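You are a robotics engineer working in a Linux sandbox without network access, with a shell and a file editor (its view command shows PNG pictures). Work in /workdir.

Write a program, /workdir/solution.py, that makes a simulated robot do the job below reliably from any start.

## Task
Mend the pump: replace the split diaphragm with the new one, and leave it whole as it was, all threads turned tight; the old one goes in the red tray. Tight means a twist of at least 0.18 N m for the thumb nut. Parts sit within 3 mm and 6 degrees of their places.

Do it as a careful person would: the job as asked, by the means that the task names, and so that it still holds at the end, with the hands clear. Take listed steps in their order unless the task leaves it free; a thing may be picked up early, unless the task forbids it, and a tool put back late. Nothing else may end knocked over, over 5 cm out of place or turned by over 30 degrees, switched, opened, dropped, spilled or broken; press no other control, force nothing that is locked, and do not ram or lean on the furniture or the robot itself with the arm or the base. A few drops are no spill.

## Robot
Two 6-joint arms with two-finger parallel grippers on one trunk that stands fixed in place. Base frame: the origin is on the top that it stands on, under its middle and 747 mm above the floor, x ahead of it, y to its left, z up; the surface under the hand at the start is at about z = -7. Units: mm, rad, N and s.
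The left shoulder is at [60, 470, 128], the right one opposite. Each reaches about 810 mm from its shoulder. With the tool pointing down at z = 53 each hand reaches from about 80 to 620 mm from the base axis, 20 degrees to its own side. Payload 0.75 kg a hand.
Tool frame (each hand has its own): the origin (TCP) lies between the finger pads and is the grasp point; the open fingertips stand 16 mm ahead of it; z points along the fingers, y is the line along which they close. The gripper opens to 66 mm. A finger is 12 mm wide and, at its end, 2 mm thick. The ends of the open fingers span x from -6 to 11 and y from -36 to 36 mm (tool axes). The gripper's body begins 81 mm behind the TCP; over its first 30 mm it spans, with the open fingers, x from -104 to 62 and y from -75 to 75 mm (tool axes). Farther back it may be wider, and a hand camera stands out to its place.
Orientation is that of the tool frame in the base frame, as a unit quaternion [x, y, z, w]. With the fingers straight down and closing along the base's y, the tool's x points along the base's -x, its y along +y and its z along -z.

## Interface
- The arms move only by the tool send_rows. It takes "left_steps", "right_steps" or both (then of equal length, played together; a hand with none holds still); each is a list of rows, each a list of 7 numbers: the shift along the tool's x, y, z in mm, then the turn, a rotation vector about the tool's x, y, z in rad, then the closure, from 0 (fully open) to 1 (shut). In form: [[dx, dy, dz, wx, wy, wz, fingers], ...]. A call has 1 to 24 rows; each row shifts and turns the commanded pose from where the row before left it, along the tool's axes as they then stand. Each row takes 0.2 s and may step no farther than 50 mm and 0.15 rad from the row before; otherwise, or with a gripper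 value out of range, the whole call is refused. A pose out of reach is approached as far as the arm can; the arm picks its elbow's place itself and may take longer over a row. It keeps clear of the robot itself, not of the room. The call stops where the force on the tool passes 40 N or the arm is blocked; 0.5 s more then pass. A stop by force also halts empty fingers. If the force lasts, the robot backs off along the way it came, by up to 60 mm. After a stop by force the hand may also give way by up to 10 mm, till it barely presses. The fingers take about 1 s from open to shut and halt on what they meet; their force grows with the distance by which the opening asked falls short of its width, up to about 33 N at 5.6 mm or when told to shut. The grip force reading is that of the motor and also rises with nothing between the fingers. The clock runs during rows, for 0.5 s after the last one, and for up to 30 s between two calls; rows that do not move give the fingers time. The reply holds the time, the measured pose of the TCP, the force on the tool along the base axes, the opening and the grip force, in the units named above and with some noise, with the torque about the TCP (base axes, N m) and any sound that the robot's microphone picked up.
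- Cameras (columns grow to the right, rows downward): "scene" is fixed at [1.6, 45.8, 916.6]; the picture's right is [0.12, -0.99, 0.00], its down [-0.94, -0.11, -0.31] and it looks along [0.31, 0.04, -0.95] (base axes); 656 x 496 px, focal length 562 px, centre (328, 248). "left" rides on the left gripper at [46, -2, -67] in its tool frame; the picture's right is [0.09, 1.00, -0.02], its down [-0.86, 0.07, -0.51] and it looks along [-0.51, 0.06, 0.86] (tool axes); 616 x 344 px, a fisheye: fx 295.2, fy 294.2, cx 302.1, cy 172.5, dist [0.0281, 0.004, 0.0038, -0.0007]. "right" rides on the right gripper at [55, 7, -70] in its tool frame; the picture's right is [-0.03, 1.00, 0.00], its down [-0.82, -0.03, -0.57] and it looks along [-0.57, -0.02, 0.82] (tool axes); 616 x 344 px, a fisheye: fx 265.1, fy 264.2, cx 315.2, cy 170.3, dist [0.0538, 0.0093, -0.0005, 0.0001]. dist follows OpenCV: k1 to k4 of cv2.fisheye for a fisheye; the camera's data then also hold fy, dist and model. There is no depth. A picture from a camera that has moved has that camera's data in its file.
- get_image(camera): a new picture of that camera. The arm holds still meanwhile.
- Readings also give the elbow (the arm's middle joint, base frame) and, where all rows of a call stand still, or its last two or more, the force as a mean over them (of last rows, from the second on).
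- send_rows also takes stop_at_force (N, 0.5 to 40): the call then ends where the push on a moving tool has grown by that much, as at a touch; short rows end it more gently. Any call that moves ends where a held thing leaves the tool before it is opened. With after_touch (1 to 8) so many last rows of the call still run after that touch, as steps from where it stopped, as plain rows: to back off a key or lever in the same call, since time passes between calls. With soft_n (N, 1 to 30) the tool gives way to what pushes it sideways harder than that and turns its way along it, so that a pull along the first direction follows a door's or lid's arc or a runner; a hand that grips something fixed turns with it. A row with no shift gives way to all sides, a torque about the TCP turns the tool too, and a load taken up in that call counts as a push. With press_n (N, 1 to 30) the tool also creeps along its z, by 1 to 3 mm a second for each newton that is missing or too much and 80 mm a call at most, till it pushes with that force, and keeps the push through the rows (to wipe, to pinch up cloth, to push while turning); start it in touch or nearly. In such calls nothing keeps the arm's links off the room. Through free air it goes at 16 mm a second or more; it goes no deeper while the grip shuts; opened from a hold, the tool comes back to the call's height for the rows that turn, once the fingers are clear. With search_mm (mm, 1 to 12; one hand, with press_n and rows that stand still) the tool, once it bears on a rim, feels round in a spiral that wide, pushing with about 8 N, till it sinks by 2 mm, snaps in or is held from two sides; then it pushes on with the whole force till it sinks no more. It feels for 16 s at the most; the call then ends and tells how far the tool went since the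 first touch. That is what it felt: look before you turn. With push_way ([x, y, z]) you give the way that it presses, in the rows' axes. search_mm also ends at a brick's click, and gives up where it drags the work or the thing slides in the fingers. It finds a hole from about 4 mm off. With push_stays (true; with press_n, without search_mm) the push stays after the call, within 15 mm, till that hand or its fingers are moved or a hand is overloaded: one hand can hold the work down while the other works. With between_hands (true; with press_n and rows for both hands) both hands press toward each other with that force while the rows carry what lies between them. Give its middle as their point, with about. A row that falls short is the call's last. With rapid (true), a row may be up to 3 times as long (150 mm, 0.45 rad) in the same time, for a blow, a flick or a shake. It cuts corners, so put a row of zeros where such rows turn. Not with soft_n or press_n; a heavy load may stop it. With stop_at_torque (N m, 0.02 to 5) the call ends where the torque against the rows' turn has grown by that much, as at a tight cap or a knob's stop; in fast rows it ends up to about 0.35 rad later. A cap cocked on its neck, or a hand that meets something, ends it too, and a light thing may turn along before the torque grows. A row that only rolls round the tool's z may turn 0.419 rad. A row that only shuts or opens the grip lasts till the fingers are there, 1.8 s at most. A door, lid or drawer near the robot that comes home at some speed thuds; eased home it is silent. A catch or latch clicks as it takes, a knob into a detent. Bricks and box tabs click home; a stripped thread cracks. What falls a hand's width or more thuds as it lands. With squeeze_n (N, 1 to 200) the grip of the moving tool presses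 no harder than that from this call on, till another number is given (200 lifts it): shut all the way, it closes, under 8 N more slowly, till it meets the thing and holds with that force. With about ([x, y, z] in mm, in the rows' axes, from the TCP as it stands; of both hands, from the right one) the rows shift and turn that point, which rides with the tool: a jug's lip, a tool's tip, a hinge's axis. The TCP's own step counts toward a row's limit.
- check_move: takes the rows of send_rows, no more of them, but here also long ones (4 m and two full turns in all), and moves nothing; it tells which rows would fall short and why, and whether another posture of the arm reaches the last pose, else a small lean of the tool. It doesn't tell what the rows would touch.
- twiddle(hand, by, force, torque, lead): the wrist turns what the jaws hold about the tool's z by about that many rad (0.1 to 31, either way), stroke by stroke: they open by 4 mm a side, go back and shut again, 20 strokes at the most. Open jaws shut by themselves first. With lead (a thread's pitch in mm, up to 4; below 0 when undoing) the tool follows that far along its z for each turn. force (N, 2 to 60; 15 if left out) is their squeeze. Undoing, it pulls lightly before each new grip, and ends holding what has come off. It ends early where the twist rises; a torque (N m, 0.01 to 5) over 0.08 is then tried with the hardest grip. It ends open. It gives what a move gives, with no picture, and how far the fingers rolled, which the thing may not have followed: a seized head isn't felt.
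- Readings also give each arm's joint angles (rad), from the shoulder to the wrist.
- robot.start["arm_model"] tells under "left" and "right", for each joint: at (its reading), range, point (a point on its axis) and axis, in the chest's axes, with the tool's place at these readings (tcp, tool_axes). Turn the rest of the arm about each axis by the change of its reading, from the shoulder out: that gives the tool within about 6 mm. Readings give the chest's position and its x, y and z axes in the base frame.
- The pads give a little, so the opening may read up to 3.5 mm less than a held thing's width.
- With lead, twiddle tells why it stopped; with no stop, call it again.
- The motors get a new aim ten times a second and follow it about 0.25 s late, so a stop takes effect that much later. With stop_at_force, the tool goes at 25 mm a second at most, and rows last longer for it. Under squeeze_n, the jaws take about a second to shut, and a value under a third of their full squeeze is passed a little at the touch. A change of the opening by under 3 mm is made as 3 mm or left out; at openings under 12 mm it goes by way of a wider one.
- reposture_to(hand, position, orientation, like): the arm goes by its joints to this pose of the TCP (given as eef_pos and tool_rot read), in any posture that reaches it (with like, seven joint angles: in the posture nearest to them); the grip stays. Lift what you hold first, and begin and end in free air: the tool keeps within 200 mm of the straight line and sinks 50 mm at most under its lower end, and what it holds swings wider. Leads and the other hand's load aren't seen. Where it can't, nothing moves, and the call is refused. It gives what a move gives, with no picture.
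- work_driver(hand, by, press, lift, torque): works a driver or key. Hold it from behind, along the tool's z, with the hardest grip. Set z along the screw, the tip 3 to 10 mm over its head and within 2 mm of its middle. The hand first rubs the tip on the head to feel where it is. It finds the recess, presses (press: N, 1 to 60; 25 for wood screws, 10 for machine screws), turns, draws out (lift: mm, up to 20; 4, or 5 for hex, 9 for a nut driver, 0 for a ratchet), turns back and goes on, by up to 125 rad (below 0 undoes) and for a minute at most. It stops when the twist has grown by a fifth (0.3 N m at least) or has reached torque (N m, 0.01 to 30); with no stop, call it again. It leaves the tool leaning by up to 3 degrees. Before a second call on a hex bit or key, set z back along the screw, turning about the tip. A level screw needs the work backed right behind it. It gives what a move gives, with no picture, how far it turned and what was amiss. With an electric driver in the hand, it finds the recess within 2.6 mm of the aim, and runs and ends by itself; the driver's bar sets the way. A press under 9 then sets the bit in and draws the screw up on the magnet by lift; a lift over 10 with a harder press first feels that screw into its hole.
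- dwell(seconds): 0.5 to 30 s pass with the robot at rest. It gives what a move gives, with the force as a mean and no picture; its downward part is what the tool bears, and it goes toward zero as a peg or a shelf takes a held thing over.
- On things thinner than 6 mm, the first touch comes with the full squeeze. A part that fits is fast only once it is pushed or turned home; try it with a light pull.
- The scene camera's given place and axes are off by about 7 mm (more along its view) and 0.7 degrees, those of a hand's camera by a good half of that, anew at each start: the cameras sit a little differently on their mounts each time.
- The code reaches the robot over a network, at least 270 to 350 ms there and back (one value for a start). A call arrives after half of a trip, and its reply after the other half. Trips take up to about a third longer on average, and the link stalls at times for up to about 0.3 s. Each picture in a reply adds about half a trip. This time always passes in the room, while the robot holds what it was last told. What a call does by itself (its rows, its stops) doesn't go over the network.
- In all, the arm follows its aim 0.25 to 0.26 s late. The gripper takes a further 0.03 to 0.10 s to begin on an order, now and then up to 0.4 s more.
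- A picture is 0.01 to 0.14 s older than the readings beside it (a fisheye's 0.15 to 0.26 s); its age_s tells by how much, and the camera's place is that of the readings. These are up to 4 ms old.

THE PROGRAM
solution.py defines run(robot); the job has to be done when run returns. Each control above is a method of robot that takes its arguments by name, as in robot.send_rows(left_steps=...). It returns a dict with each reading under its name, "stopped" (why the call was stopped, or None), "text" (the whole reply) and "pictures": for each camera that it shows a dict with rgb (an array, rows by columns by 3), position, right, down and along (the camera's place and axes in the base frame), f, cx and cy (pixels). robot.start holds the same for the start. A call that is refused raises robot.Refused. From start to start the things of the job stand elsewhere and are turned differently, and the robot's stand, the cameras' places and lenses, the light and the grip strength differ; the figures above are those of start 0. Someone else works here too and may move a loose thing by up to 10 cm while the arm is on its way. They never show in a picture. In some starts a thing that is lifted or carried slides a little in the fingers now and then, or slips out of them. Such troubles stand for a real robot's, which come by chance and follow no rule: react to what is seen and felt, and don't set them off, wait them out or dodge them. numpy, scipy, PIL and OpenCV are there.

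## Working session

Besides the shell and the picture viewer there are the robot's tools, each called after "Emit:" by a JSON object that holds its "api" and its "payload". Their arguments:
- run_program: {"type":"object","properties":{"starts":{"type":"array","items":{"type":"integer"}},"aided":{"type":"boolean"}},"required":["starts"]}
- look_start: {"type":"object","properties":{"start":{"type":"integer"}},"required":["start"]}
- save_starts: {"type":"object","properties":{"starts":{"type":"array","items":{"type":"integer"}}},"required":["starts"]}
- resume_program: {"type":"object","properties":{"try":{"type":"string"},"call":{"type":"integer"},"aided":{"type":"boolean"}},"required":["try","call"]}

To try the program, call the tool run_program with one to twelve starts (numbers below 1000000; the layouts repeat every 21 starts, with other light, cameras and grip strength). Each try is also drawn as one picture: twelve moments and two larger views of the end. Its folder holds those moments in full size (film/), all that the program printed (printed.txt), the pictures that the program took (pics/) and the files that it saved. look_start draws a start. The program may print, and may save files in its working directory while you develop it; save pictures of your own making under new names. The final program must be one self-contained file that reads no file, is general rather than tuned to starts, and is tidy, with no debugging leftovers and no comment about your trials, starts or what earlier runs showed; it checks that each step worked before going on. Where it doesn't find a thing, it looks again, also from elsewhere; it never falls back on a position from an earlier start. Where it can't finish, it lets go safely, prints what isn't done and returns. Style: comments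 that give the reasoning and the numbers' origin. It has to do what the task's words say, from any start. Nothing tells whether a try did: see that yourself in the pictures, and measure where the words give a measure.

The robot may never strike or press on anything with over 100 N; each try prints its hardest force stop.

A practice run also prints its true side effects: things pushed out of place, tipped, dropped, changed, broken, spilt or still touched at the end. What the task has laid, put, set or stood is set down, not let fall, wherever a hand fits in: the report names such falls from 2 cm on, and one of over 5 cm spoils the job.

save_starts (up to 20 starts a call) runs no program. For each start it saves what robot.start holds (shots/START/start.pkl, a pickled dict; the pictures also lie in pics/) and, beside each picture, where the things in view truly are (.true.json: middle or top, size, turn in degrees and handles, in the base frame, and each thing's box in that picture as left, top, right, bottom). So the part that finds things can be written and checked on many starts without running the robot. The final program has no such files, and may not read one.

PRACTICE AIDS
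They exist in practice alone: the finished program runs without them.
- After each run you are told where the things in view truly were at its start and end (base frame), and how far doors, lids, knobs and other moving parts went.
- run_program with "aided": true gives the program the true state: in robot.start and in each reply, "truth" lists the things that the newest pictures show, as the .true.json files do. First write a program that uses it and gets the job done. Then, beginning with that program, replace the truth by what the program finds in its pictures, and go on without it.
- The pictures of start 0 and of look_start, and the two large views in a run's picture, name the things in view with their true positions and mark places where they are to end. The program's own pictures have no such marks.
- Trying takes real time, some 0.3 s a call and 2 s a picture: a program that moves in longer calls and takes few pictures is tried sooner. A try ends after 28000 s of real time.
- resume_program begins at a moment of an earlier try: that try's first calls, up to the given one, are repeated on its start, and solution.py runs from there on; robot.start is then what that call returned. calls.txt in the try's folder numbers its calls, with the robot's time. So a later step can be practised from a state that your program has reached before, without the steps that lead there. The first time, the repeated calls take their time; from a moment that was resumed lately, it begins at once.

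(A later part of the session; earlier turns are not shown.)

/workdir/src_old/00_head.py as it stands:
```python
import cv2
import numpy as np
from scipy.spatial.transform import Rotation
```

```bash
cd /workdir && ls && wc -l src/*.py dev/*.py && cat src/00_head.py src/10_geom.py src/20_shape.py
```

```text
dev
pics
runs
shots
solution.py
src
src_old
start0
view
    8 src/00_head.py
  105 src/10_geom.py
  221 src/20_shape.py
   70 src/30_parts.py
  196 src/40_world.py
   67 src/45_search.py
  292 src/50_arm.py
   27 dev/an1.py
   26 dev/an10.py
   10 dev/an11.py
   33 dev/an12.py
   27 dev/an13.py
    8 dev/an14.py
   13 dev/an15.py
   23 dev/an16.py
    9 dev/an17.py
   18 dev/an18.py
   16 dev/an2.py
   16 dev/an3.py
   50 dev/an4.py
   19 dev/an5.py
   19 dev/an6.py
   12 dev/an7.py
   30 dev/an8.py
   27 dev/an9.py
    8 dev/build.py
   22 dev/cam0.py
   66 dev/e1.py
   18 dev/e2.py
   13 dev/fake.py
   62 dev/hooks.py
   76 dev/kin0.py
   16 dev/lay.py
   93 dev/lib.py
   22 dev/lib2.py
   17 dev/mont.py
   23 dev/plot.py
 1778 total
import itertools
from typing import NamedTuple

import cv2
import numpy as np
from scipy.spatial.distance import cdist
from scipy.spatial.transform import Rotation

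# ---------------------------------------------------------------- poses and cameras

def rot(v):
    return cv2.Rodrigues(np.asarray(v, float))[0]


def rotvec(R):
    return Rotation.from_matrix(R).as_rotvec()


def frame(R, p):
    T = np.eye(4)
    T[:3, :3], T[:3, 3] = R, p
    return T


def at(x=0.0, y=0.0, z=0.0, yaw=0.0):
    return frame(rot([0, 0, yaw]), [x, y, z])


def inv(T):
    return frame(T[:3, :3].T, -T[:3, :3].T @ T[:3, 3])


def carry(T, points):
    """Moves points by a pose; a stack of poses gives a stack of point sets."""
    return np.asarray(points, float) @ T[..., :3, :3].swapaxes(-1, -2) + (T[:3, 3] if T.ndim == 2 else T[:, None, :3, 3])


def from_six(v):
    return frame(rot(v[3:6]), v[:3])


def to_six(T):
    return np.r_[T[:3, 3], rotvec(T[:3, :3])]


def heading(T):
    return np.arctan2(T[1, 0], T[0, 0])


def wrap(angle, period=2 * np.pi):
    return (angle + period / 2) % period - period / 2


def unit(v):
    return v / (np.linalg.norm(v, axis=-1, keepdims=True) + 1e-12)


def sample(image, uv):
    """Bilinear lookup at an (n, m, 2) array of pixel places."""
    return cv2.remap(image, np.asarray(uv, np.float32), None, cv2.INTER_LINEAR,
                     borderMode=cv2.BORDER_REPLICATE)


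class Picture:
    """One picture with its lens and the camera pose that the robot reports."""

    def __init__(self, data):
        self.rgb = np.asarray(data["rgb"], np.float32)
        axes = np.array([data["right"], data["down"], data["along"]], float).T
        self.read = frame(Rotation.from_matrix(axes).as_matrix(), data["position"])
        self.focal = np.array([data["f"], data.get("fy", data["f"])])
        self.centre = np.array([data["cx"], data["cy"]]) - 0.5   # pixel middles are at .5
        self.dist = np.array(data["dist"]) if data.get("model") == "fisheye" else None
        self.size = np.array(self.rgb.shape[1::-1])
        self._slopes = {}

    def _stretch(self, angle):
        a, k = angle * angle, self.dist
        return 1 + a * (k[0] + a * (k[1] + a * (k[2] + a * k[3])))

    def project(self, X):
        if self.dist is None:
            return X[..., :2] / np.maximum(X[..., 2:], 1.0) * self.focal + self.centre
        r = np.hypot(X[..., 0], X[..., 1]) + 1e-9
        angle = np.minimum(np.arctan2(r, X[..., 2]), 1.6)
        return X[..., :2] * (angle * self._stretch(angle) / r)[..., None] * self.focal + self.centre

    def rays(self, uv):
        m = (np.asarray(uv, float) - self.centre) / self.focal
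        r = np.linalg.norm(m, axis=-1, keepdims=True) + 1e-9
        angle = np.arctan(r)
        if self.dist is not None:
            for _ in range(10):
                angle = r / self._stretch(angle)
        return np.concatenate([m / r * np.sin(angle), np.cos(angle)], -1)

    def inside(self, uv, margin=4):
        ok = np.all((uv > margin) & (uv < self.size - 1 - margin), axis=-1)
        if self.dist is not None:                                # a fisheye's corners are black
            ok &= np.linalg.norm(uv - self.centre, axis=-1) < 300
        return ok

    def slopes(self, blur):
        """Colour gradients along the columns and rows, and the local mean colour."""
        if blur not in self._slopes:
            soft = cv2.GaussianBlur(self.rgb, (0, 0), blur)
            gain = 2.5 * np.hypot(blur, 1.0) / 8    # makes a step's peak slope equal its height
            self._slopes[blur] = (cv2.Sobel(soft, -1, 1, 0, scale=gain),
                                  cv2.Sobel(soft, -1, 0, 1, scale=gain),
                                  cv2.GaussianBlur(soft, (0, 0), blur + 1.0) + DARK)
        return self._slopes[blur]


# ---------------------------------------------------------------- shapes and their edges

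DARK = 18.0       # added to grey levels before ratios are taken, so that grain in black stays small
# Rough colours as the cameras show them; only the direction of a contrast is used.
PAINT = {"table": (165, 160, 148), "cover": (62, 60, 58), "vent": (105, 103, 100),
         "wood": (150, 105, 62), "brass": (170, 128, 42), "hole": (35, 32, 28),
         "cream": (150, 143, 125), "white": (195, 192, 178), "worn": (108, 104, 98), "blue": (48, 85, 125), "red": (150, 45, 42),
         "rubber": (32, 31, 31), "steel": (135, 135, 135), "copper": (150, 80, 42),
         "iron": (72, 70, 70), "black": (12, 12, 12)}
COLOURS = np.array(list(PAINT.values()), float)
# Brightness and two colour differences; the latter count more as shadows leave them alone.
OPPONENT = np.array([[1 / 3, 1 / 3, 1 / 3], [1.2, -1.2, 0], [0.6, 0.6, -1.2]], np.float32)


def box(x0, x1, y0, y1, z0, z1, paint, edges=True):
    return [0, (x0 + x1) / 2, (y0 + y1) / 2, (x1 - x0) / 2, (y1 - y0) / 2, z0, z1,
            list(PAINT).index(paint), edges]


def disc(x, y, radius, z0, z1, paint, edges=True):
    return [1, x, y, radius, radius, z0, z1, list(PAINT).index(paint), edges]


class Shape:
    """A rigid part made of upright boxes and cylinders."""

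    def __init__(self, solids, step=2.0):
        self.solids, self.step = np.array(solids, float), step

    def outline(self, eye):
        """Points on all edges and contours as seen from eye: places, tangents, edge numbers."""
        runs = []

        def line(a, b):
            a, b = np.array(a), np.array(b)
            length = np.linalg.norm(b - a)
            if length > 2:
                n = int(np.clip(length / self.step, 2, 24))
                t = (np.arange(n)[:, None] + 0.7) / (n + 0.4)
                runs.append((a + t * (b - a), np.tile((b - a) / length, (n, 1))))

        for is_round, x, y, hx, hy, z0, z1, _, edges in self.solids:
            if not edges:
                continue
            levels = (z1, z0) if z1 - z0 > 0.5 else (z1,)
            if is_round:
                a = np.linspace(0, 2 * np.pi, 4 * int(np.clip(2 * hx / self.step, 3, 12)), False)
                ring = np.c_[np.cos(a), np.sin(a), 0 * a]
                for z in levels:
                    for arc in np.split(ring, 4):
                        runs.append(([x, y, z] + hx * arc, arc[:, [1, 0, 2]] * [-1, 1, 0]))
                way = np.arctan2(eye[1] - y, eye[0] - x)
                half = np.arccos(min(1.0, hx / np.hypot(eye[0] - x, eye[1] - y)))
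                corners = [(x + hx * np.cos(b), y + hx * np.sin(b))
                           for b in (way - half, way + half) if half > 0.3]
            else:
                corners = [(x - hx, y - hy), (x + hx, y - hy), (x + hx, y + hy), (x - hx, y + hy)]
                for z in levels:
                    for i in range(4):
                        line((*corners[i - 1], z), (*corners[i], z))
            for corner in corners:
                line((*corner, z0), (*corner, z1))
        number = np.concatenate([np.full(len(p), i) for i, (p, _) in enumerate(runs)])
        return np.vstack([p for p, _ in runs]), np.vstack([t for _, t in runs]), number

    def distance(self, points):
        """How far each point is from the shape; below zero inside it."""
        is_round, x, y, hx, hy, z0, z1, _, _ = self.solids.T
        dx, dy = abs(points[:, :1] - x), abs(points[:, 1:2] - y)
        out = np.stack([np.where(is_round, np.hypot(dx, dy), dx) - hx, np.where(is_round, -np.inf, dy - hy),
                        np.maximum(z0 - points[:, 2:], points[:, 2:] - z1)])
        return (np.linalg.norm(np.maximum(out, 0), axis=0) + np.minimum(out.max(0), 0)).min(1)

    def cast(self, eye, rays, shrink=0.0):
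        """First hit of each ray: how far (in ray lengths), its paint, and the face (0 is level)."""
        is_round, x, y, hx, hy, z0, z1, paint, _ = self.solids.T
        hx, hy = hx - shrink, hy - shrink
        dx, dy, dz = (np.where(abs(rays) < 1e-9, 1e-9, rays).T)[:, :, None]
        ox, oy = eye[0] - x, eye[1] - y

        def slab(low, high, d):
            return np.minimum(low / d, high / d), np.maximum(low / d, high / d)

        x_in, x_out = slab(-hx - ox, hx - ox, dx)
        y_in, y_out = slab(-hy - oy, hy - oy, dy)
        z_in, z_out = slab(z0 + shrink - eye[2], z1 - shrink - eye[2], dz)
        a, b = dx * dx + dy * dy, dx * ox + dy * oy
        square = b * b - a * (ox * ox + oy * oy - hx * hx)
        root = np.sqrt(np.maximum(square, 0))
        side_in = np.where(is_round, np.where(square > 0, (-b - root) / a, np.inf),
                           np.maximum(x_in, y_in))
        side_out = np.where(is_round, (-b + root) / a, np.minimum(x_out, y_out))
        t = np.maximum(side_in, z_in)
        t[(t > np.minimum(side_out, z_out)) | (t < 0)] = np.inf
        face = np.where(z_in >= side_in, 0, np.where(is_round, 3 + np.arange(len(x)), 1 + (x_in > y_in)))
        first = (np.arange(len(rays)), t.argmin(1))
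        return t[first], paint[first[1]].astype(int), face[first]


def trace(scene, rays, shrink=0.0):
    """Casts camera rays at (shape, pose in the camera's frame, size) triples."""
    far, paint, face = np.full(len(rays), np.inf), np.zeros(len(rays), int), np.zeros(len(rays), int)
    for shape, T, size in scene:
        t, p, f = shape.cast(inv(T)[:3, 3] / size, rays @ T[:3, :3] / size, shrink)
        nearer = t < far
        far[nearer], paint[nearer], face[nearer] = t[nearer], p[nearer], f[nearer]
    return far, paint, face


def visible_edges(picture, scene, index, hidden):
    """The edge points of one thing of the scene that should show, with their expected contrast."""
    shape, T, size = scene[index]
    points, tangents, number = shape.outline(inv(T)[:3, 3] / size)
    X = carry(T, points * size)
    uv = picture.project(X)
    keep = picture.inside(uv) & ~hidden(uv, X)
    keep[keep] = trace(scene, X[keep], 0.02)[0] > 0.9995
    points, number, X, uv = points[keep], number[keep], X[keep], uv[keep]
    along = picture.project(X + 0.1 * tangents[keep] @ T[:3, :3].T) - uv
    normal = unit(along[:, ::-1] * [1, -1])
    (far_a, paint_a, face_a), (far_b, paint_b, face_b) = (
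        trace(scene, picture.rays(uv + side * normal)) for side in (-1.3, 1.3))

    def shade(paint, face):                       # the light comes from above
        return np.log(COLOURS[paint] * np.where(face, 0.75, 1.0)[:, None] + DARK) @ OPPONENT.T

    contrast = shade(paint_b, face_b) - shade(paint_a, face_a)
    known = np.linalg.norm(contrast, axis=1) > 0.36
    # An edge that runs toward the camera is too short to measure.
    keep = (((paint_a != paint_b) | (face_a != face_b))
            & (np.linalg.norm(along, axis=1) * np.linalg.norm(X, axis=1) > 0.025 * picture.focal[0]))
    edges = {"point": points, "uv": uv, "normal": normal, "contrast": unit(contrast), "known": known,
             "number": number + 1000 * index, "thing": np.full(len(uv), index)}
    return {key: value[keep] for key, value in edges.items()}


def edge_strength(picture, edges, uv, blur):
    """How much the places uv (edge points by tries) look like their edges, and the raw slope."""
    du, dv, mean = picture.slopes(blur)
    normal = edges["normal"].astype(np.float32)
    slope = sample(du, uv) * normal[:, None, :1] + sample(dv, uv) * normal[:, None, 1:]
    step = (slope / sample(mean, uv)) @ OPPONENT.T
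    whole = np.sqrt(np.einsum("ijk,ijk->ij", step, step)) + 1e-6
    agree = np.maximum(np.einsum("ijk,ik->ij", step, edges["contrast"].astype(np.float32)), 0)
    return np.where(edges["known"][:, None], agree * agree / whole, 0.6 * whole), slope


def find_edges(picture, edges, uv, reach, blur):
    """The likeliest edge within reach pixels across each point: offset, weight, and way to bright."""
    offsets = np.arange(-reach - 1, reach + 2, dtype=np.float32)
    strength, slope = edge_strength(
        picture, edges, uv[:, None] + offsets[None, :, None] * edges["normal"][:, None], blur)
    steep = np.linalg.norm(slope, axis=2)
    peak = (steep[:, 1:-1] >= steep[:, :-2]) & (steep[:, 1:-1] > steep[:, 2:])
    sure = peak * strength[:, 1:-1] ** 2 / (strength[:, 1:-1] ** 2 + 0.13 ** 2)
    rows = np.arange(len(uv))
    best = (sure * np.exp(-(offsets[1:-1] / reach) ** 2)).argmax(1)
    before, top, after = steep[rows, best], steep[rows, best + 1], steep[rows, best + 2]
    fraction = np.clip(0.5 * (after - before) / np.maximum(2 * top - before - after, 1e-6), -0.5, 0.5)
    weight = sure[rows, best] * (sure[rows, best] > 0.15) * picture.inside(uv)
    return offsets[best + 1] + fraction, weight, np.tanh(slope[rows, best + 1].mean(1) / 60)


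def align(picture, edges, flow, start=None):
    """Fits edge points to a picture.

    flow (points by 2 by unknowns) tells how the points move in the picture per standard deviation
    of each unknown. Returns the unknowns, their information matrix, and each point's misfit and
    support (0 to 1).
    """
    count, unknowns = len(flow), flow.shape[2]
    across = np.einsum("ij,ijk->ik", edges["normal"], flow)
    spread = np.sqrt((flow ** 2).sum((1, 2)).mean() / 2)          # pixels of doubt
    # Errors along one edge go together, so a long edge counts like a few points only.
    _, which, members = np.unique(edges["number"], return_inverse=True, return_counts=True)
    trust = np.where(edges["known"], 1.0, 0.4) / (0.5 ** 2 + members[which] * 0.3 ** 2)

    def refine(u, reaches):
        for reach in reaches:
            offset, weight, bright = find_edges(picture, edges, edges["uv"] + flow @ u, reach,
                                                0.8 if reach < 6 else 1.6)
            # One more unknown: bright areas bleed over dark ones by a fraction of a pixel.
            A, target = np.c_[across, 0.3 * bright], across @ u + offset
            misfit = offset
            for _ in range(3):
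                support = weight / (1 + (misfit / (0.45 * reach)) ** 2) ** 2
                w = support * trust * min(1.0, (3 / reach) ** 2)
                information = A.T @ (A * w[:, None]) + np.eye(unknowns + 1)
                solution = np.linalg.solve(information, A.T @ (w * target))
                misfit = target - A @ solution
            u = solution[:-1]
        merit = 2 * (support * trust).sum() - 0.5 * u @ u
        return merit, u, np.linalg.inv(information)[:-1, :-1], misfit, support

    if start is not None:
        return refine(start, (3, 2, 2))[1:]
    guesses = [np.zeros(unknowns)]
    if spread > 1.5:
        # Too unsure to go to the nearest edge: try poses drawn from the doubt, coarse to fine.
        rng = np.random.default_rng(0)
        some = rng.choice(count, min(count, 220), False, trust / trust.sum())
        few = {key: value[some] for key, value in edges.items()}
        tries, width = 1.2 * rng.standard_normal((2500, unknowns)), 0.4
        for blur in (3.2, 1.6, 1.6) if spread > 7 else (1.6, 1.6):
            uv = few["uv"][:, None] + (flow[some] @ tries.T).transpose(0, 2, 1)
            strength = edge_strength(picture, few, uv, blur)[0]
            score = (strength / (strength + 0.3)).mean(0) - 0.0005 * (tries ** 2).sum(1)
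            kept = []
            for i in np.argsort(-score)[:200]:
                if all(np.abs(uv[:, i] - uv[:, k]).mean() > 0.7 * blur for k in kept):
                    kept.append(i)
                if len(kept) == 12:
                    break
            best = tries[kept]
            jitter = width * rng.standard_normal((len(best), 90, unknowns)) * rng.random((1, 90, 1))
            tries, width = np.vstack([best, (best[:, None] + jitter).reshape(-1, unknowns)]), width * 0.6
        guesses += list(best[:5])
    fits = [refine(u, (5, 3, 2) if spread > 1.0 else (3, 2)) for u in guesses]
    return refine(max(fits, key=lambda fit: fit[0])[1], (3, 2, 2))[1:]
```

```bash
cd /workdir && cat src/30_parts.py src/45_search.py
```

```text
# ---------------------------------------------------------------- the things, in mm at size 1
# Measured from hand-camera pictures. The pump's x runs from its nozzle to its coil.

STUD_X, STUD_TOP, DECK, ROOF = 68.0, 72.0, 12.0, 61.0
PITCH, THREAD = 1.0, 5.2           # of the studs: rise per turn, and the length that a nut engages
STUDS = {"near nut": -STUD_X, "far nut": STUD_X}

COVER = Shape([box(-80, 80, -28.6, 28.6, 0, 49, "cover"), box(-75.5, 75.5, -29, 29, 5.5, 42.5, "wood")]
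              + [disc(x, 0, 3.7, 48.9, 49.05, "black") for x in STUDS.values()]
              + [box(x - 1.25, x + 1.25, -18, 18, 49, 49.4, "vent") for x in range(-36, 37, 8)], 3.0)
NUT = Shape([disc(0, 0, 12.4, 0, 13, "brass"), disc(0, 0, 3.3, 12.9, 13.05, "hole")])
CHASSIS = Shape([box(37.7, 60.1, -9.3, 9.3, DECK, 48.9, "copper"), box(40, 57.7, -19.85, 19.85, DECK, 46, "iron"),
                 box(-24.9, 6.6, -15.75, 15.75, DECK, 22, "blue"), disc(-9, 0, 11, 22, 27.8, "blue"),
                 disc(-13.5, 0, 3, 27.7, 28, "white"), disc(-4.5, 0, 3, 27.7, 28, "white"),
                 box(-79, 79, -29, 29, 4, DECK, "cream"), box(-92, -79, -3, 3, 5, 11, "blue", False),
                 disc(-45, 0, 6.4, DECK, 34, "cream"), disc(-45, 0, 3.0, 34, 52.4, "steel")]
                + [disc(x, 0, 4.5, DECK, 56.1, "cream") for x in STUDS.values()]
                + [disc(x, 0, 2.7, 56.1, 71, "steel") for x in STUDS.values()], 2.5)
KEEPER = Shape([disc(0, 0, 8, 0, 13.5, "red")])
LEVER = Shape([box(29, 41.9, -7.9, 7.9, 0, 13.7, "cover"), box(-44.5, 29, -7.9, 7.9, 0, 8, "white"),
               disc(0, 0, 3.9, 7.9, 8.05, "hole"), disc(-36, 0, 3.9, 7.9, 8.05, "hole")])
OLD, NEW = (Shape([disc(0, 0, 14.4, 0, 10.4, paint), disc(0, 0, 2.9, 10.4, 22, paint)])
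            for paint in ("worn", "rubber"))
TRAY = Shape([box(-55, 55, -45, 45, 0, 4, "red", False)]
             + [box(x - 3, x + 3, -47, 47, 0, 21, "red") for x in (-54, 54)]
             + [box(-57, 57, y - 3, y + 3, 0, 21, "red") for y in (-44, 44)], 4.0)
# The leaflet is an A3 sheet that leans back at 62 degrees from its foot; here a flight of steps.
LEAFLET = Shape([box(-215, 215, 0.53 * z, 195, 0, z + 30, "cream") for z in range(0, 270, 30)])
# The camera's pole, and each arm's base plate and shoulder, in the base frame.
STAND = Shape([disc(0, 0, 52, 0, 60, "iron"), disc(0, 0, 38, 0, 115, "iron"), disc(0, 0, 20, 0, 800, "iron")]
              + [solid for y in (-470, 470) for solid in (box(-150, 165, y - 105, y + 105, 0, 15, "iron"),
                                                          disc(60, y, 80, 0, 170, "iron"))])


class Part(NamedTuple):
    shape: Shape
    seat: tuple                    # where its foot sits in the pump
    entry: float                   # the height of its foot when it meets what it goes over
    across: float                  # its width where it is gripped
    tips: float                    # how far above its foot the fingertips are then
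    is_round: bool = True


PARTS = {"old diaphragm": Part(OLD, (-9, 0, 22), 28.0, 28.8, 3.0),
         "new diaphragm": Part(NEW, (-9, 0, 22), 28.0, 5.8, 13.0),      # by the stem: its body squashes
         "lever": Part(LEVER, (-9, 0, 34), 52.4, 15.8, 2.0, False),
         "keeper": Part(KEEPER, (-45, 0, 42), 52.4, 16.0, 3.0),
         "cover": Part(COVER, (0, 0, DECK), STUD_TOP - 46.2, 58.0, 33.0, False),
         **{name: Part(NUT, (x, 0, ROOF), STUD_TOP, 24.8, 3.0) for name, x in STUDS.items()}}

# Patches of colour by which each thing is first found.
MARKS = {name: part.shape.solids[:2 if name == "lever" else 1] for name, part in PARTS.items()}
MARKS.update({"pump": CHASSIS.solids[:3], "tray": [box(-55, 55, -45, 45, 0, 14, "red")],
              "leaflet": [box(x - 40, x + 40, 22, 36, 35, 54, "cover") for x in (-152, 52, 157)]})

# One finger's outline in the tool frame, y counted outward from the gripping face.
FINGER = np.array([(-19.1, 4.83, -31.8), (-1.6, 0, 16.1), (8.3, 0, 16.1), (8.3, 1.8, 16.1),
                   (15.85, 18.4, -21.8)])
FINGER_ROOT = np.array([(23, 23, -30), (23, 90, -30), (-24, 90, -66), (-26, 6, -60)])
TIP = 16.0
# The hand as balls (x, y, z, radius) in the tool frame, for keeping clear of things.
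FINGER_BALLS = np.array([(0.5, 2, 12.5, 3.5), (6, 2, 12.5, 3.5), (-1.5, 4, 4, 4.5), (6.5, 4, 4, 4.5),
                         (-4, 7, -7, 6), (7.5, 7, -7, 6), (-8, 11, -21, 9), (8, 11, -21, 9),
                         (-15, 15, -43, 14), (15, 15, -43, 14)])
BODY_BALLS = np.array([(x, y, -77, 19) for x in (-6, 14) for y in (-62, -38, -13, 13, 38, 62)]
                      + [(-6, 0, -110, 36), (-52, 0, -122, 22), (-73, 0, -115, 30), (-96, 0, -108, 28),
                         (0, 0, -155, 32), (0, 0, -200, 36)])
FOREARM = np.array([(back, 34) for back in range(45, 300, 45)])     # from the wrist back; radius


# ---------------------------------------------------------------- finding things by their colours

CELL = 2.0                                                  # mm, of maps of the table
GROUND = np.stack(np.meshgrid(np.arange(-40, 620, CELL), np.arange(-420, 660, CELL), indexing="ij"), -1)


def tint_of(rgb):
    """Brightness and colour relative to the table's."""
    return np.log((rgb + DARK) / (np.array(PAINT["table"]) + DARK)) @ OPPONENT.T


class Plan:
    """A picture laid out as a map of the table."""

    def __init__(self, world, picture):
        self.world, self.picture, self.view = world, picture, inv(world.camera(picture))
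        uv = np.stack(np.meshgrid(*(np.arange(1.5, n, 4) for n in picture.size)), -1)
        rays = picture.rays(uv.reshape(-1, 2))
        fixed = [world.in_view(picture, name) for name in ("stand", "leaflet") if name in world.things]
        seen = (picture.inside(uv.reshape(-1, 2)) & np.isinf(trace(fixed, rays)[0])
                & ~world.hidden_by_arms(picture)(uv.reshape(-1, 2), 2000 * rays))
        self.seen = cv2.resize(seen.reshape(uv.shape[:2]).astype(np.float32), tuple(picture.size))
        # Most of the ground between the arms is bare table, which gives the light's colour.
        between = (self.flat(self.seen) > 0.9) & (GROUND[..., 0] < 450) & (abs(GROUND[..., 1] - 80) < 420)
        colours = self.flat(picture.rgb)[between] if between.any() else picture.rgb.reshape(-1, 3)
        table = np.median(colours[colours.sum(1) >= np.percentile(colours.sum(1), 25)], 0)
        self.tint = tint_of(cv2.GaussianBlur(picture.rgb, (0, 0), 0.8) * PAINT["table"] / table).astype(np.float32)

    def flat(self, image, height=0.0):
        X = carry(self.view, np.dstack([GROUND, np.full(GROUND.shape[:2], self.world.table + height)]))
        return sample(image, np.clip(self.picture.project(X), -9, 999))

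    def likeness(self, paint):
        """0 where the picture looks like table or another paint, 1 where it looks like this one."""
        wanted = tint_of(np.array(PAINT[paint]))
        along = np.maximum(self.tint @ unit(wanted), 0)
        purity = along / (np.linalg.norm(self.tint, axis=2) + 1e-6)
        return (np.minimum(along / np.linalg.norm(wanted) / 0.8, 1) * purity ** 4 * self.seen).astype(np.float32)

    def search(self, marks, headings, centre, radius):
        """The likeliest poses for a thing: each mark's paint inside it, and none in a ring round it."""
        maps = [self.flat(self.likeness(list(PAINT)[int(mark[7])]), mark[6]) for mark in marks]
        cells = int(max(np.hypot(abs(m[1]) + m[3], abs(m[2]) + m[4]) + 45 for m in marks) / CELL)
        around = CELL * np.mgrid[-cells:cells + 1, -cells:cells + 1, :1].reshape(3, -1).T
        scores = np.zeros((len(headings),) + GROUND.shape[:2], np.float32)
        for score, yaw in zip(scores, headings):
            for mark, like in zip(marks, maps):
                out = Shape([[*mark[:5], -999, 999, 0, 0]]).distance(carry(at(yaw=-yaw), around))
                side = 3 + 0.5 * (mark[6] - mark[5])         # seen at a slant, its side shows too
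                inside, ring = out < 0, (out > side) & (out < side + 6)
                kernel = (inside / inside.sum() - ring / ring.sum()).reshape(2 * cells + 1, -1)
                score += cv2.filter2D(like, -1, kernel, borderType=cv2.BORDER_CONSTANT) / len(marks)
        best = scores.max(0) * (np.linalg.norm(GROUND - centre, axis=2) < radius)
        for _ in range(4):
            cell = np.unravel_index(best.argmax(), best.shape)
            if best[cell] < 0.2:
                return
            log("search", best[cell], GROUND[cell], np.degrees(headings[scores[:, cell[0], cell[1]].argmax()]))  #DEV
            yield best[cell], at(*GROUND[cell], 0, headings[scores[:, cell[0], cell[1]].argmax()])
            best[np.linalg.norm(GROUND - GROUND[cell], axis=2) < 25] = 0

    def bare(self):
        """Where the table is seen to be bare."""
        plain = (np.linalg.norm(self.tint[..., 1:], axis=2) < 0.22) & (self.tint[..., 0] > -0.6)
        return self.flat(plain * self.seen) > 0.5
```

```bash
cd /workdir && cat src/40_world.py
```

```text
# ---------------------------------------------------------------- what the robot knows

class Failed(Exception):
    """A step can't be done."""


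class Thing:
    def __init__(self, shape, scaled):
        self.shape, self.scaled = shape, scaled
        self.parent, self.anchor = "table", np.eye(4)


class World:
    """A Kalman filter over the arms' calibration, the parts' size and every thing's pose.

    A thing's pose is parent * anchor * small unknown step; the parent is the table, the pump or
    a hand. Pictures update it through the edges of the shapes.
    """

    def __init__(self):
        self.x, self.doubt, self.where = np.zeros(0), np.zeros((0, 0)), {}
        self.things, self.arms = {}, {}
        self.reset("table", [6.0], -5.0)                 # the top's height, known to about 1 cm
        self.reset("size", [0.05], 1.0)                  # all pump parts share one size
        self.reset("scene", [6, 6, 10, 0.01, 0.01, 0.01])   # that camera's stated error

    def reset(self, name, sigma, value=0.0):
        if name not in self.where:
            n = len(sigma)
            self.where[name] = slice(len(self.x), len(self.x) + n)
            self.x, self.doubt = np.pad(self.x, (0, n)), np.pad(self.doubt, (0, n))
        s = self.where[name]
        self.doubt[s], self.doubt[:, s] = 0, 0
        self.x[s], self.doubt[s, s] = value, np.diag(np.square(sigma))

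    def __getitem__(self, name):
        return self.x[self.where[name]]

    @property
    def size(self):
        return self["size"][0]

    @property
    def table(self):
        return self["table"][0]

    def loosen(self, name, shift=0.0, lift=0.0, tilt=0.0, turn=0.0):
        """Admits that a thing may have moved, along and about its own axes."""
        s = self.where[name]
        sigma = np.r_[np.broadcast_to(shift, 2), lift, np.broadcast_to(tilt, 2), turn]
        self.doubt[s, s] += np.diag(sigma ** 2)

    def add(self, name, shape, parent, anchor, scaled=True, **doubt):
        self.things[name] = Thing(shape, scaled)
        self.put(name, parent, anchor, **doubt)

    def put(self, name, parent, anchor, **doubt):
        self.things[name].parent, self.things[name].anchor = parent, anchor
        self.reset(name, np.zeros(6))
        self.loosen(name, **doubt)

    def hand_to(self, name, parent, **doubt):
        """Leaves a thing where it is, but lets it ride with another parent from now on."""
        anchor = inv(self.pose(parent)) @ self.pose(name)
        if parent == "pump":
            anchor[:3, 3] /= self.size
        self.put(name, parent, anchor, **doubt)

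    def pose(self, name):
        if name == "table":
            return frame(np.eye(3), [0, 0, self.table])
        if name in self.arms:
            return self.arms[name].pose
        thing = self.things[name]
        anchor = thing.anchor
        if thing.parent == "pump":
            anchor = frame(anchor[:3, :3], anchor[:3, 3] * self.size)
        return self.pose(thing.parent) @ anchor @ from_six(self[name])

    def camera(self, picture):
        if picture.name == "scene":
            return picture.read @ from_six(self["scene"])
        arm = self.arms[picture.name]
        return arm.pose @ arm.mount

    def in_view(self, picture, name):
        thing = self.things[name]
        return thing.shape, inv(self.camera(picture)) @ self.pose(name), self.size if thing.scaled else 1.0

    def _fit(self, picture, get_edges, get_transform, need, rounds):
        """One filter update from edges; kept only if the share `need` of them was found."""
        prior, active = self.x, np.flatnonzero(self.doubt.diagonal() > 0)
        root = np.zeros((len(prior), len(active)))
        root[active] = np.linalg.cholesky(self.doubt[np.ix_(active, active)] + 1e-14 * np.eye(len(active)))
        white, share = None, 0.0
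        for _ in range(rounds):
            edges, around, T = get_edges(), self.x, get_transform()
            if edges["known"].sum() < 10:
                share = 0.0
                break
            X, points = carry(T, edges["point"]), np.c_[edges["point"], np.ones(len(edges["uv"]))]
            lens = np.stack([picture.project(X + step) - edges["uv"] for step in 0.01 * np.eye(3)], -1) * 100
            change = np.zeros((3, 4, len(prior)))
            for i in active:
                self.x = around + 1e-5 * (np.arange(len(prior)) == i)
                change[..., i] = (get_transform() - T)[:3] * 1e5
            flow = lens @ np.einsum("ijk,nj->nik", change @ root, points)
            _, strength, modes = np.linalg.svd(flow.reshape(-1, len(active)), full_matrices=False)
            modes = modes[:7][strength[:7] > 1e-3].T     # a pose and a size: seven ways to move
            flow = flow @ modes
            start = None if white is None else modes.T @ white
            if start is not None:
                edges["uv"] = edges["uv"] - flow @ start
            u, left, _, support = align(picture, edges, flow, start)
            white = modes @ u
            self.x = prior + root @ white
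            share = float(np.mean(support[edges["known"]] > 0.3))
            picture.fits.pop() if start is not None else 0  #DEV
            picture.fits.append(dict(edges, uv=edges["uv"] + flow @ u, sup=support, u=u))  #DEV
            if np.abs(flow @ (u if start is None else u - start)).max() < 2.5:
                break
        if share < need or white is None:
            self.x = prior
        else:
            gain = root @ modes
            self.doubt = self.doubt - gain @ (np.eye(len(u)) - left) @ gain.T
        return share

    def see(self, picture, name, need=0.35):
        """Updates what is known from one thing's edges; returns the share of them found."""
        names = list(self.things)

        def edges():
            scene = [self.in_view(picture, other) for other in names]
            return visible_edges(picture, scene, names.index(name), self.hidden_by_arms(picture))

        def transform():
            _, T, size = self.in_view(picture, name)
            return T * [size, size, size, 1]

        share = self._fit(picture, edges, transform, need, 3)
        log("see", picture, name, share)  #DEV
        return share

    def see_fingers(self, picture):
        """Finds the camera's true place on the hand from the outline of the fingers."""
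        arm = self.arms[picture.name]
        ends = np.array([(FINGER[k:k + 2] + [0, arm.width / 2, 0]) * [1, side, 1]
                         for side in (-1, 1) for k in (0, 1, 3)])
        ends[:3] = ends[:3, ::-1].copy()                 # so that all normals point outward
        t = np.linspace(0.1, 0.9, 16)[None, :, None]
        points = (ends[:, :1] + t * (ends[:, 1:] - ends[:, :1])).reshape(-1, 3)
        tangents = np.repeat(unit(ends[:, 1] - ends[:, 0]), 16, 0)

        def edges():
            uv, ahead = (picture.project(carry(inv(arm.mount), p)) for p in (points, points + tangents))
            return {"point": points, "uv": uv, "normal": unit((ahead - uv)[:, ::-1] * [1, -1]),
                    "contrast": np.tile([1.0, 0, 0], (len(uv), 1)), "known": np.ones(len(uv), bool),
                    "number": np.arange(len(uv)) // 16}

        share = self._fit(picture, edges, lambda: inv(arm.mount), 0.85, 3)
        log("see", picture, "fingers", share)  #DEV
        return share >= 0.85

    def hidden_by_arms(self, picture):
        mask = np.zeros(picture.size[::-1], np.uint8)
        if picture.name in self.arms:
            arm = self.arms[picture.name]
            corners = np.vstack([FINGER, FINGER_ROOT]) + [0, arm.width / 2, 0]
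            rim = np.vstack([np.linspace(corners[i - 1], c, 8) for i, c in enumerate(corners)])
            for side in (-1, 1):
                uv = picture.project(carry(inv(arm.mount), rim * [1, side, 1]))
                cv2.fillPoly(mask, [np.round(uv).astype(np.int32)], 1)
            mask = cv2.dilate(mask, np.ones((7, 7), np.uint8))
        picture.mask = mask  #DEV
        balls = np.vstack([arm.balls(arm.q)[0] for side, arm in self.arms.items() if side != picture.name])
        centres = carry(inv(self.camera(picture)), balls[:, :3])

        def hidden(uv, X):
            part = np.clip(X @ centres.T / (X * X).sum(1)[:, None], 0, 1)
            behind_arm = np.linalg.norm(part[..., None] * X[:, None] - centres, axis=2) < balls[:, 3]
            return (sample(mask, uv[None])[0] > 0) | behind_arm.any(1)

        return hidden

    def room(self, balls, ignore=()):
        """The least gap between each set of balls and the things."""
        flat = balls.reshape(-1, 4)
        gaps = flat[:, 2] - self.table
        for name, thing in self.things.items():
            if name not in ignore and thing.parent not in self.arms:
                size = self.size if thing.scaled else 1.0
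                gaps = np.minimum(gaps, thing.shape.distance(carry(inv(self.pose(name)), flat[:, :3]) / size) * size)
        return (gaps - flat[:, 3]).reshape(balls.shape[:2]).min(1)
```

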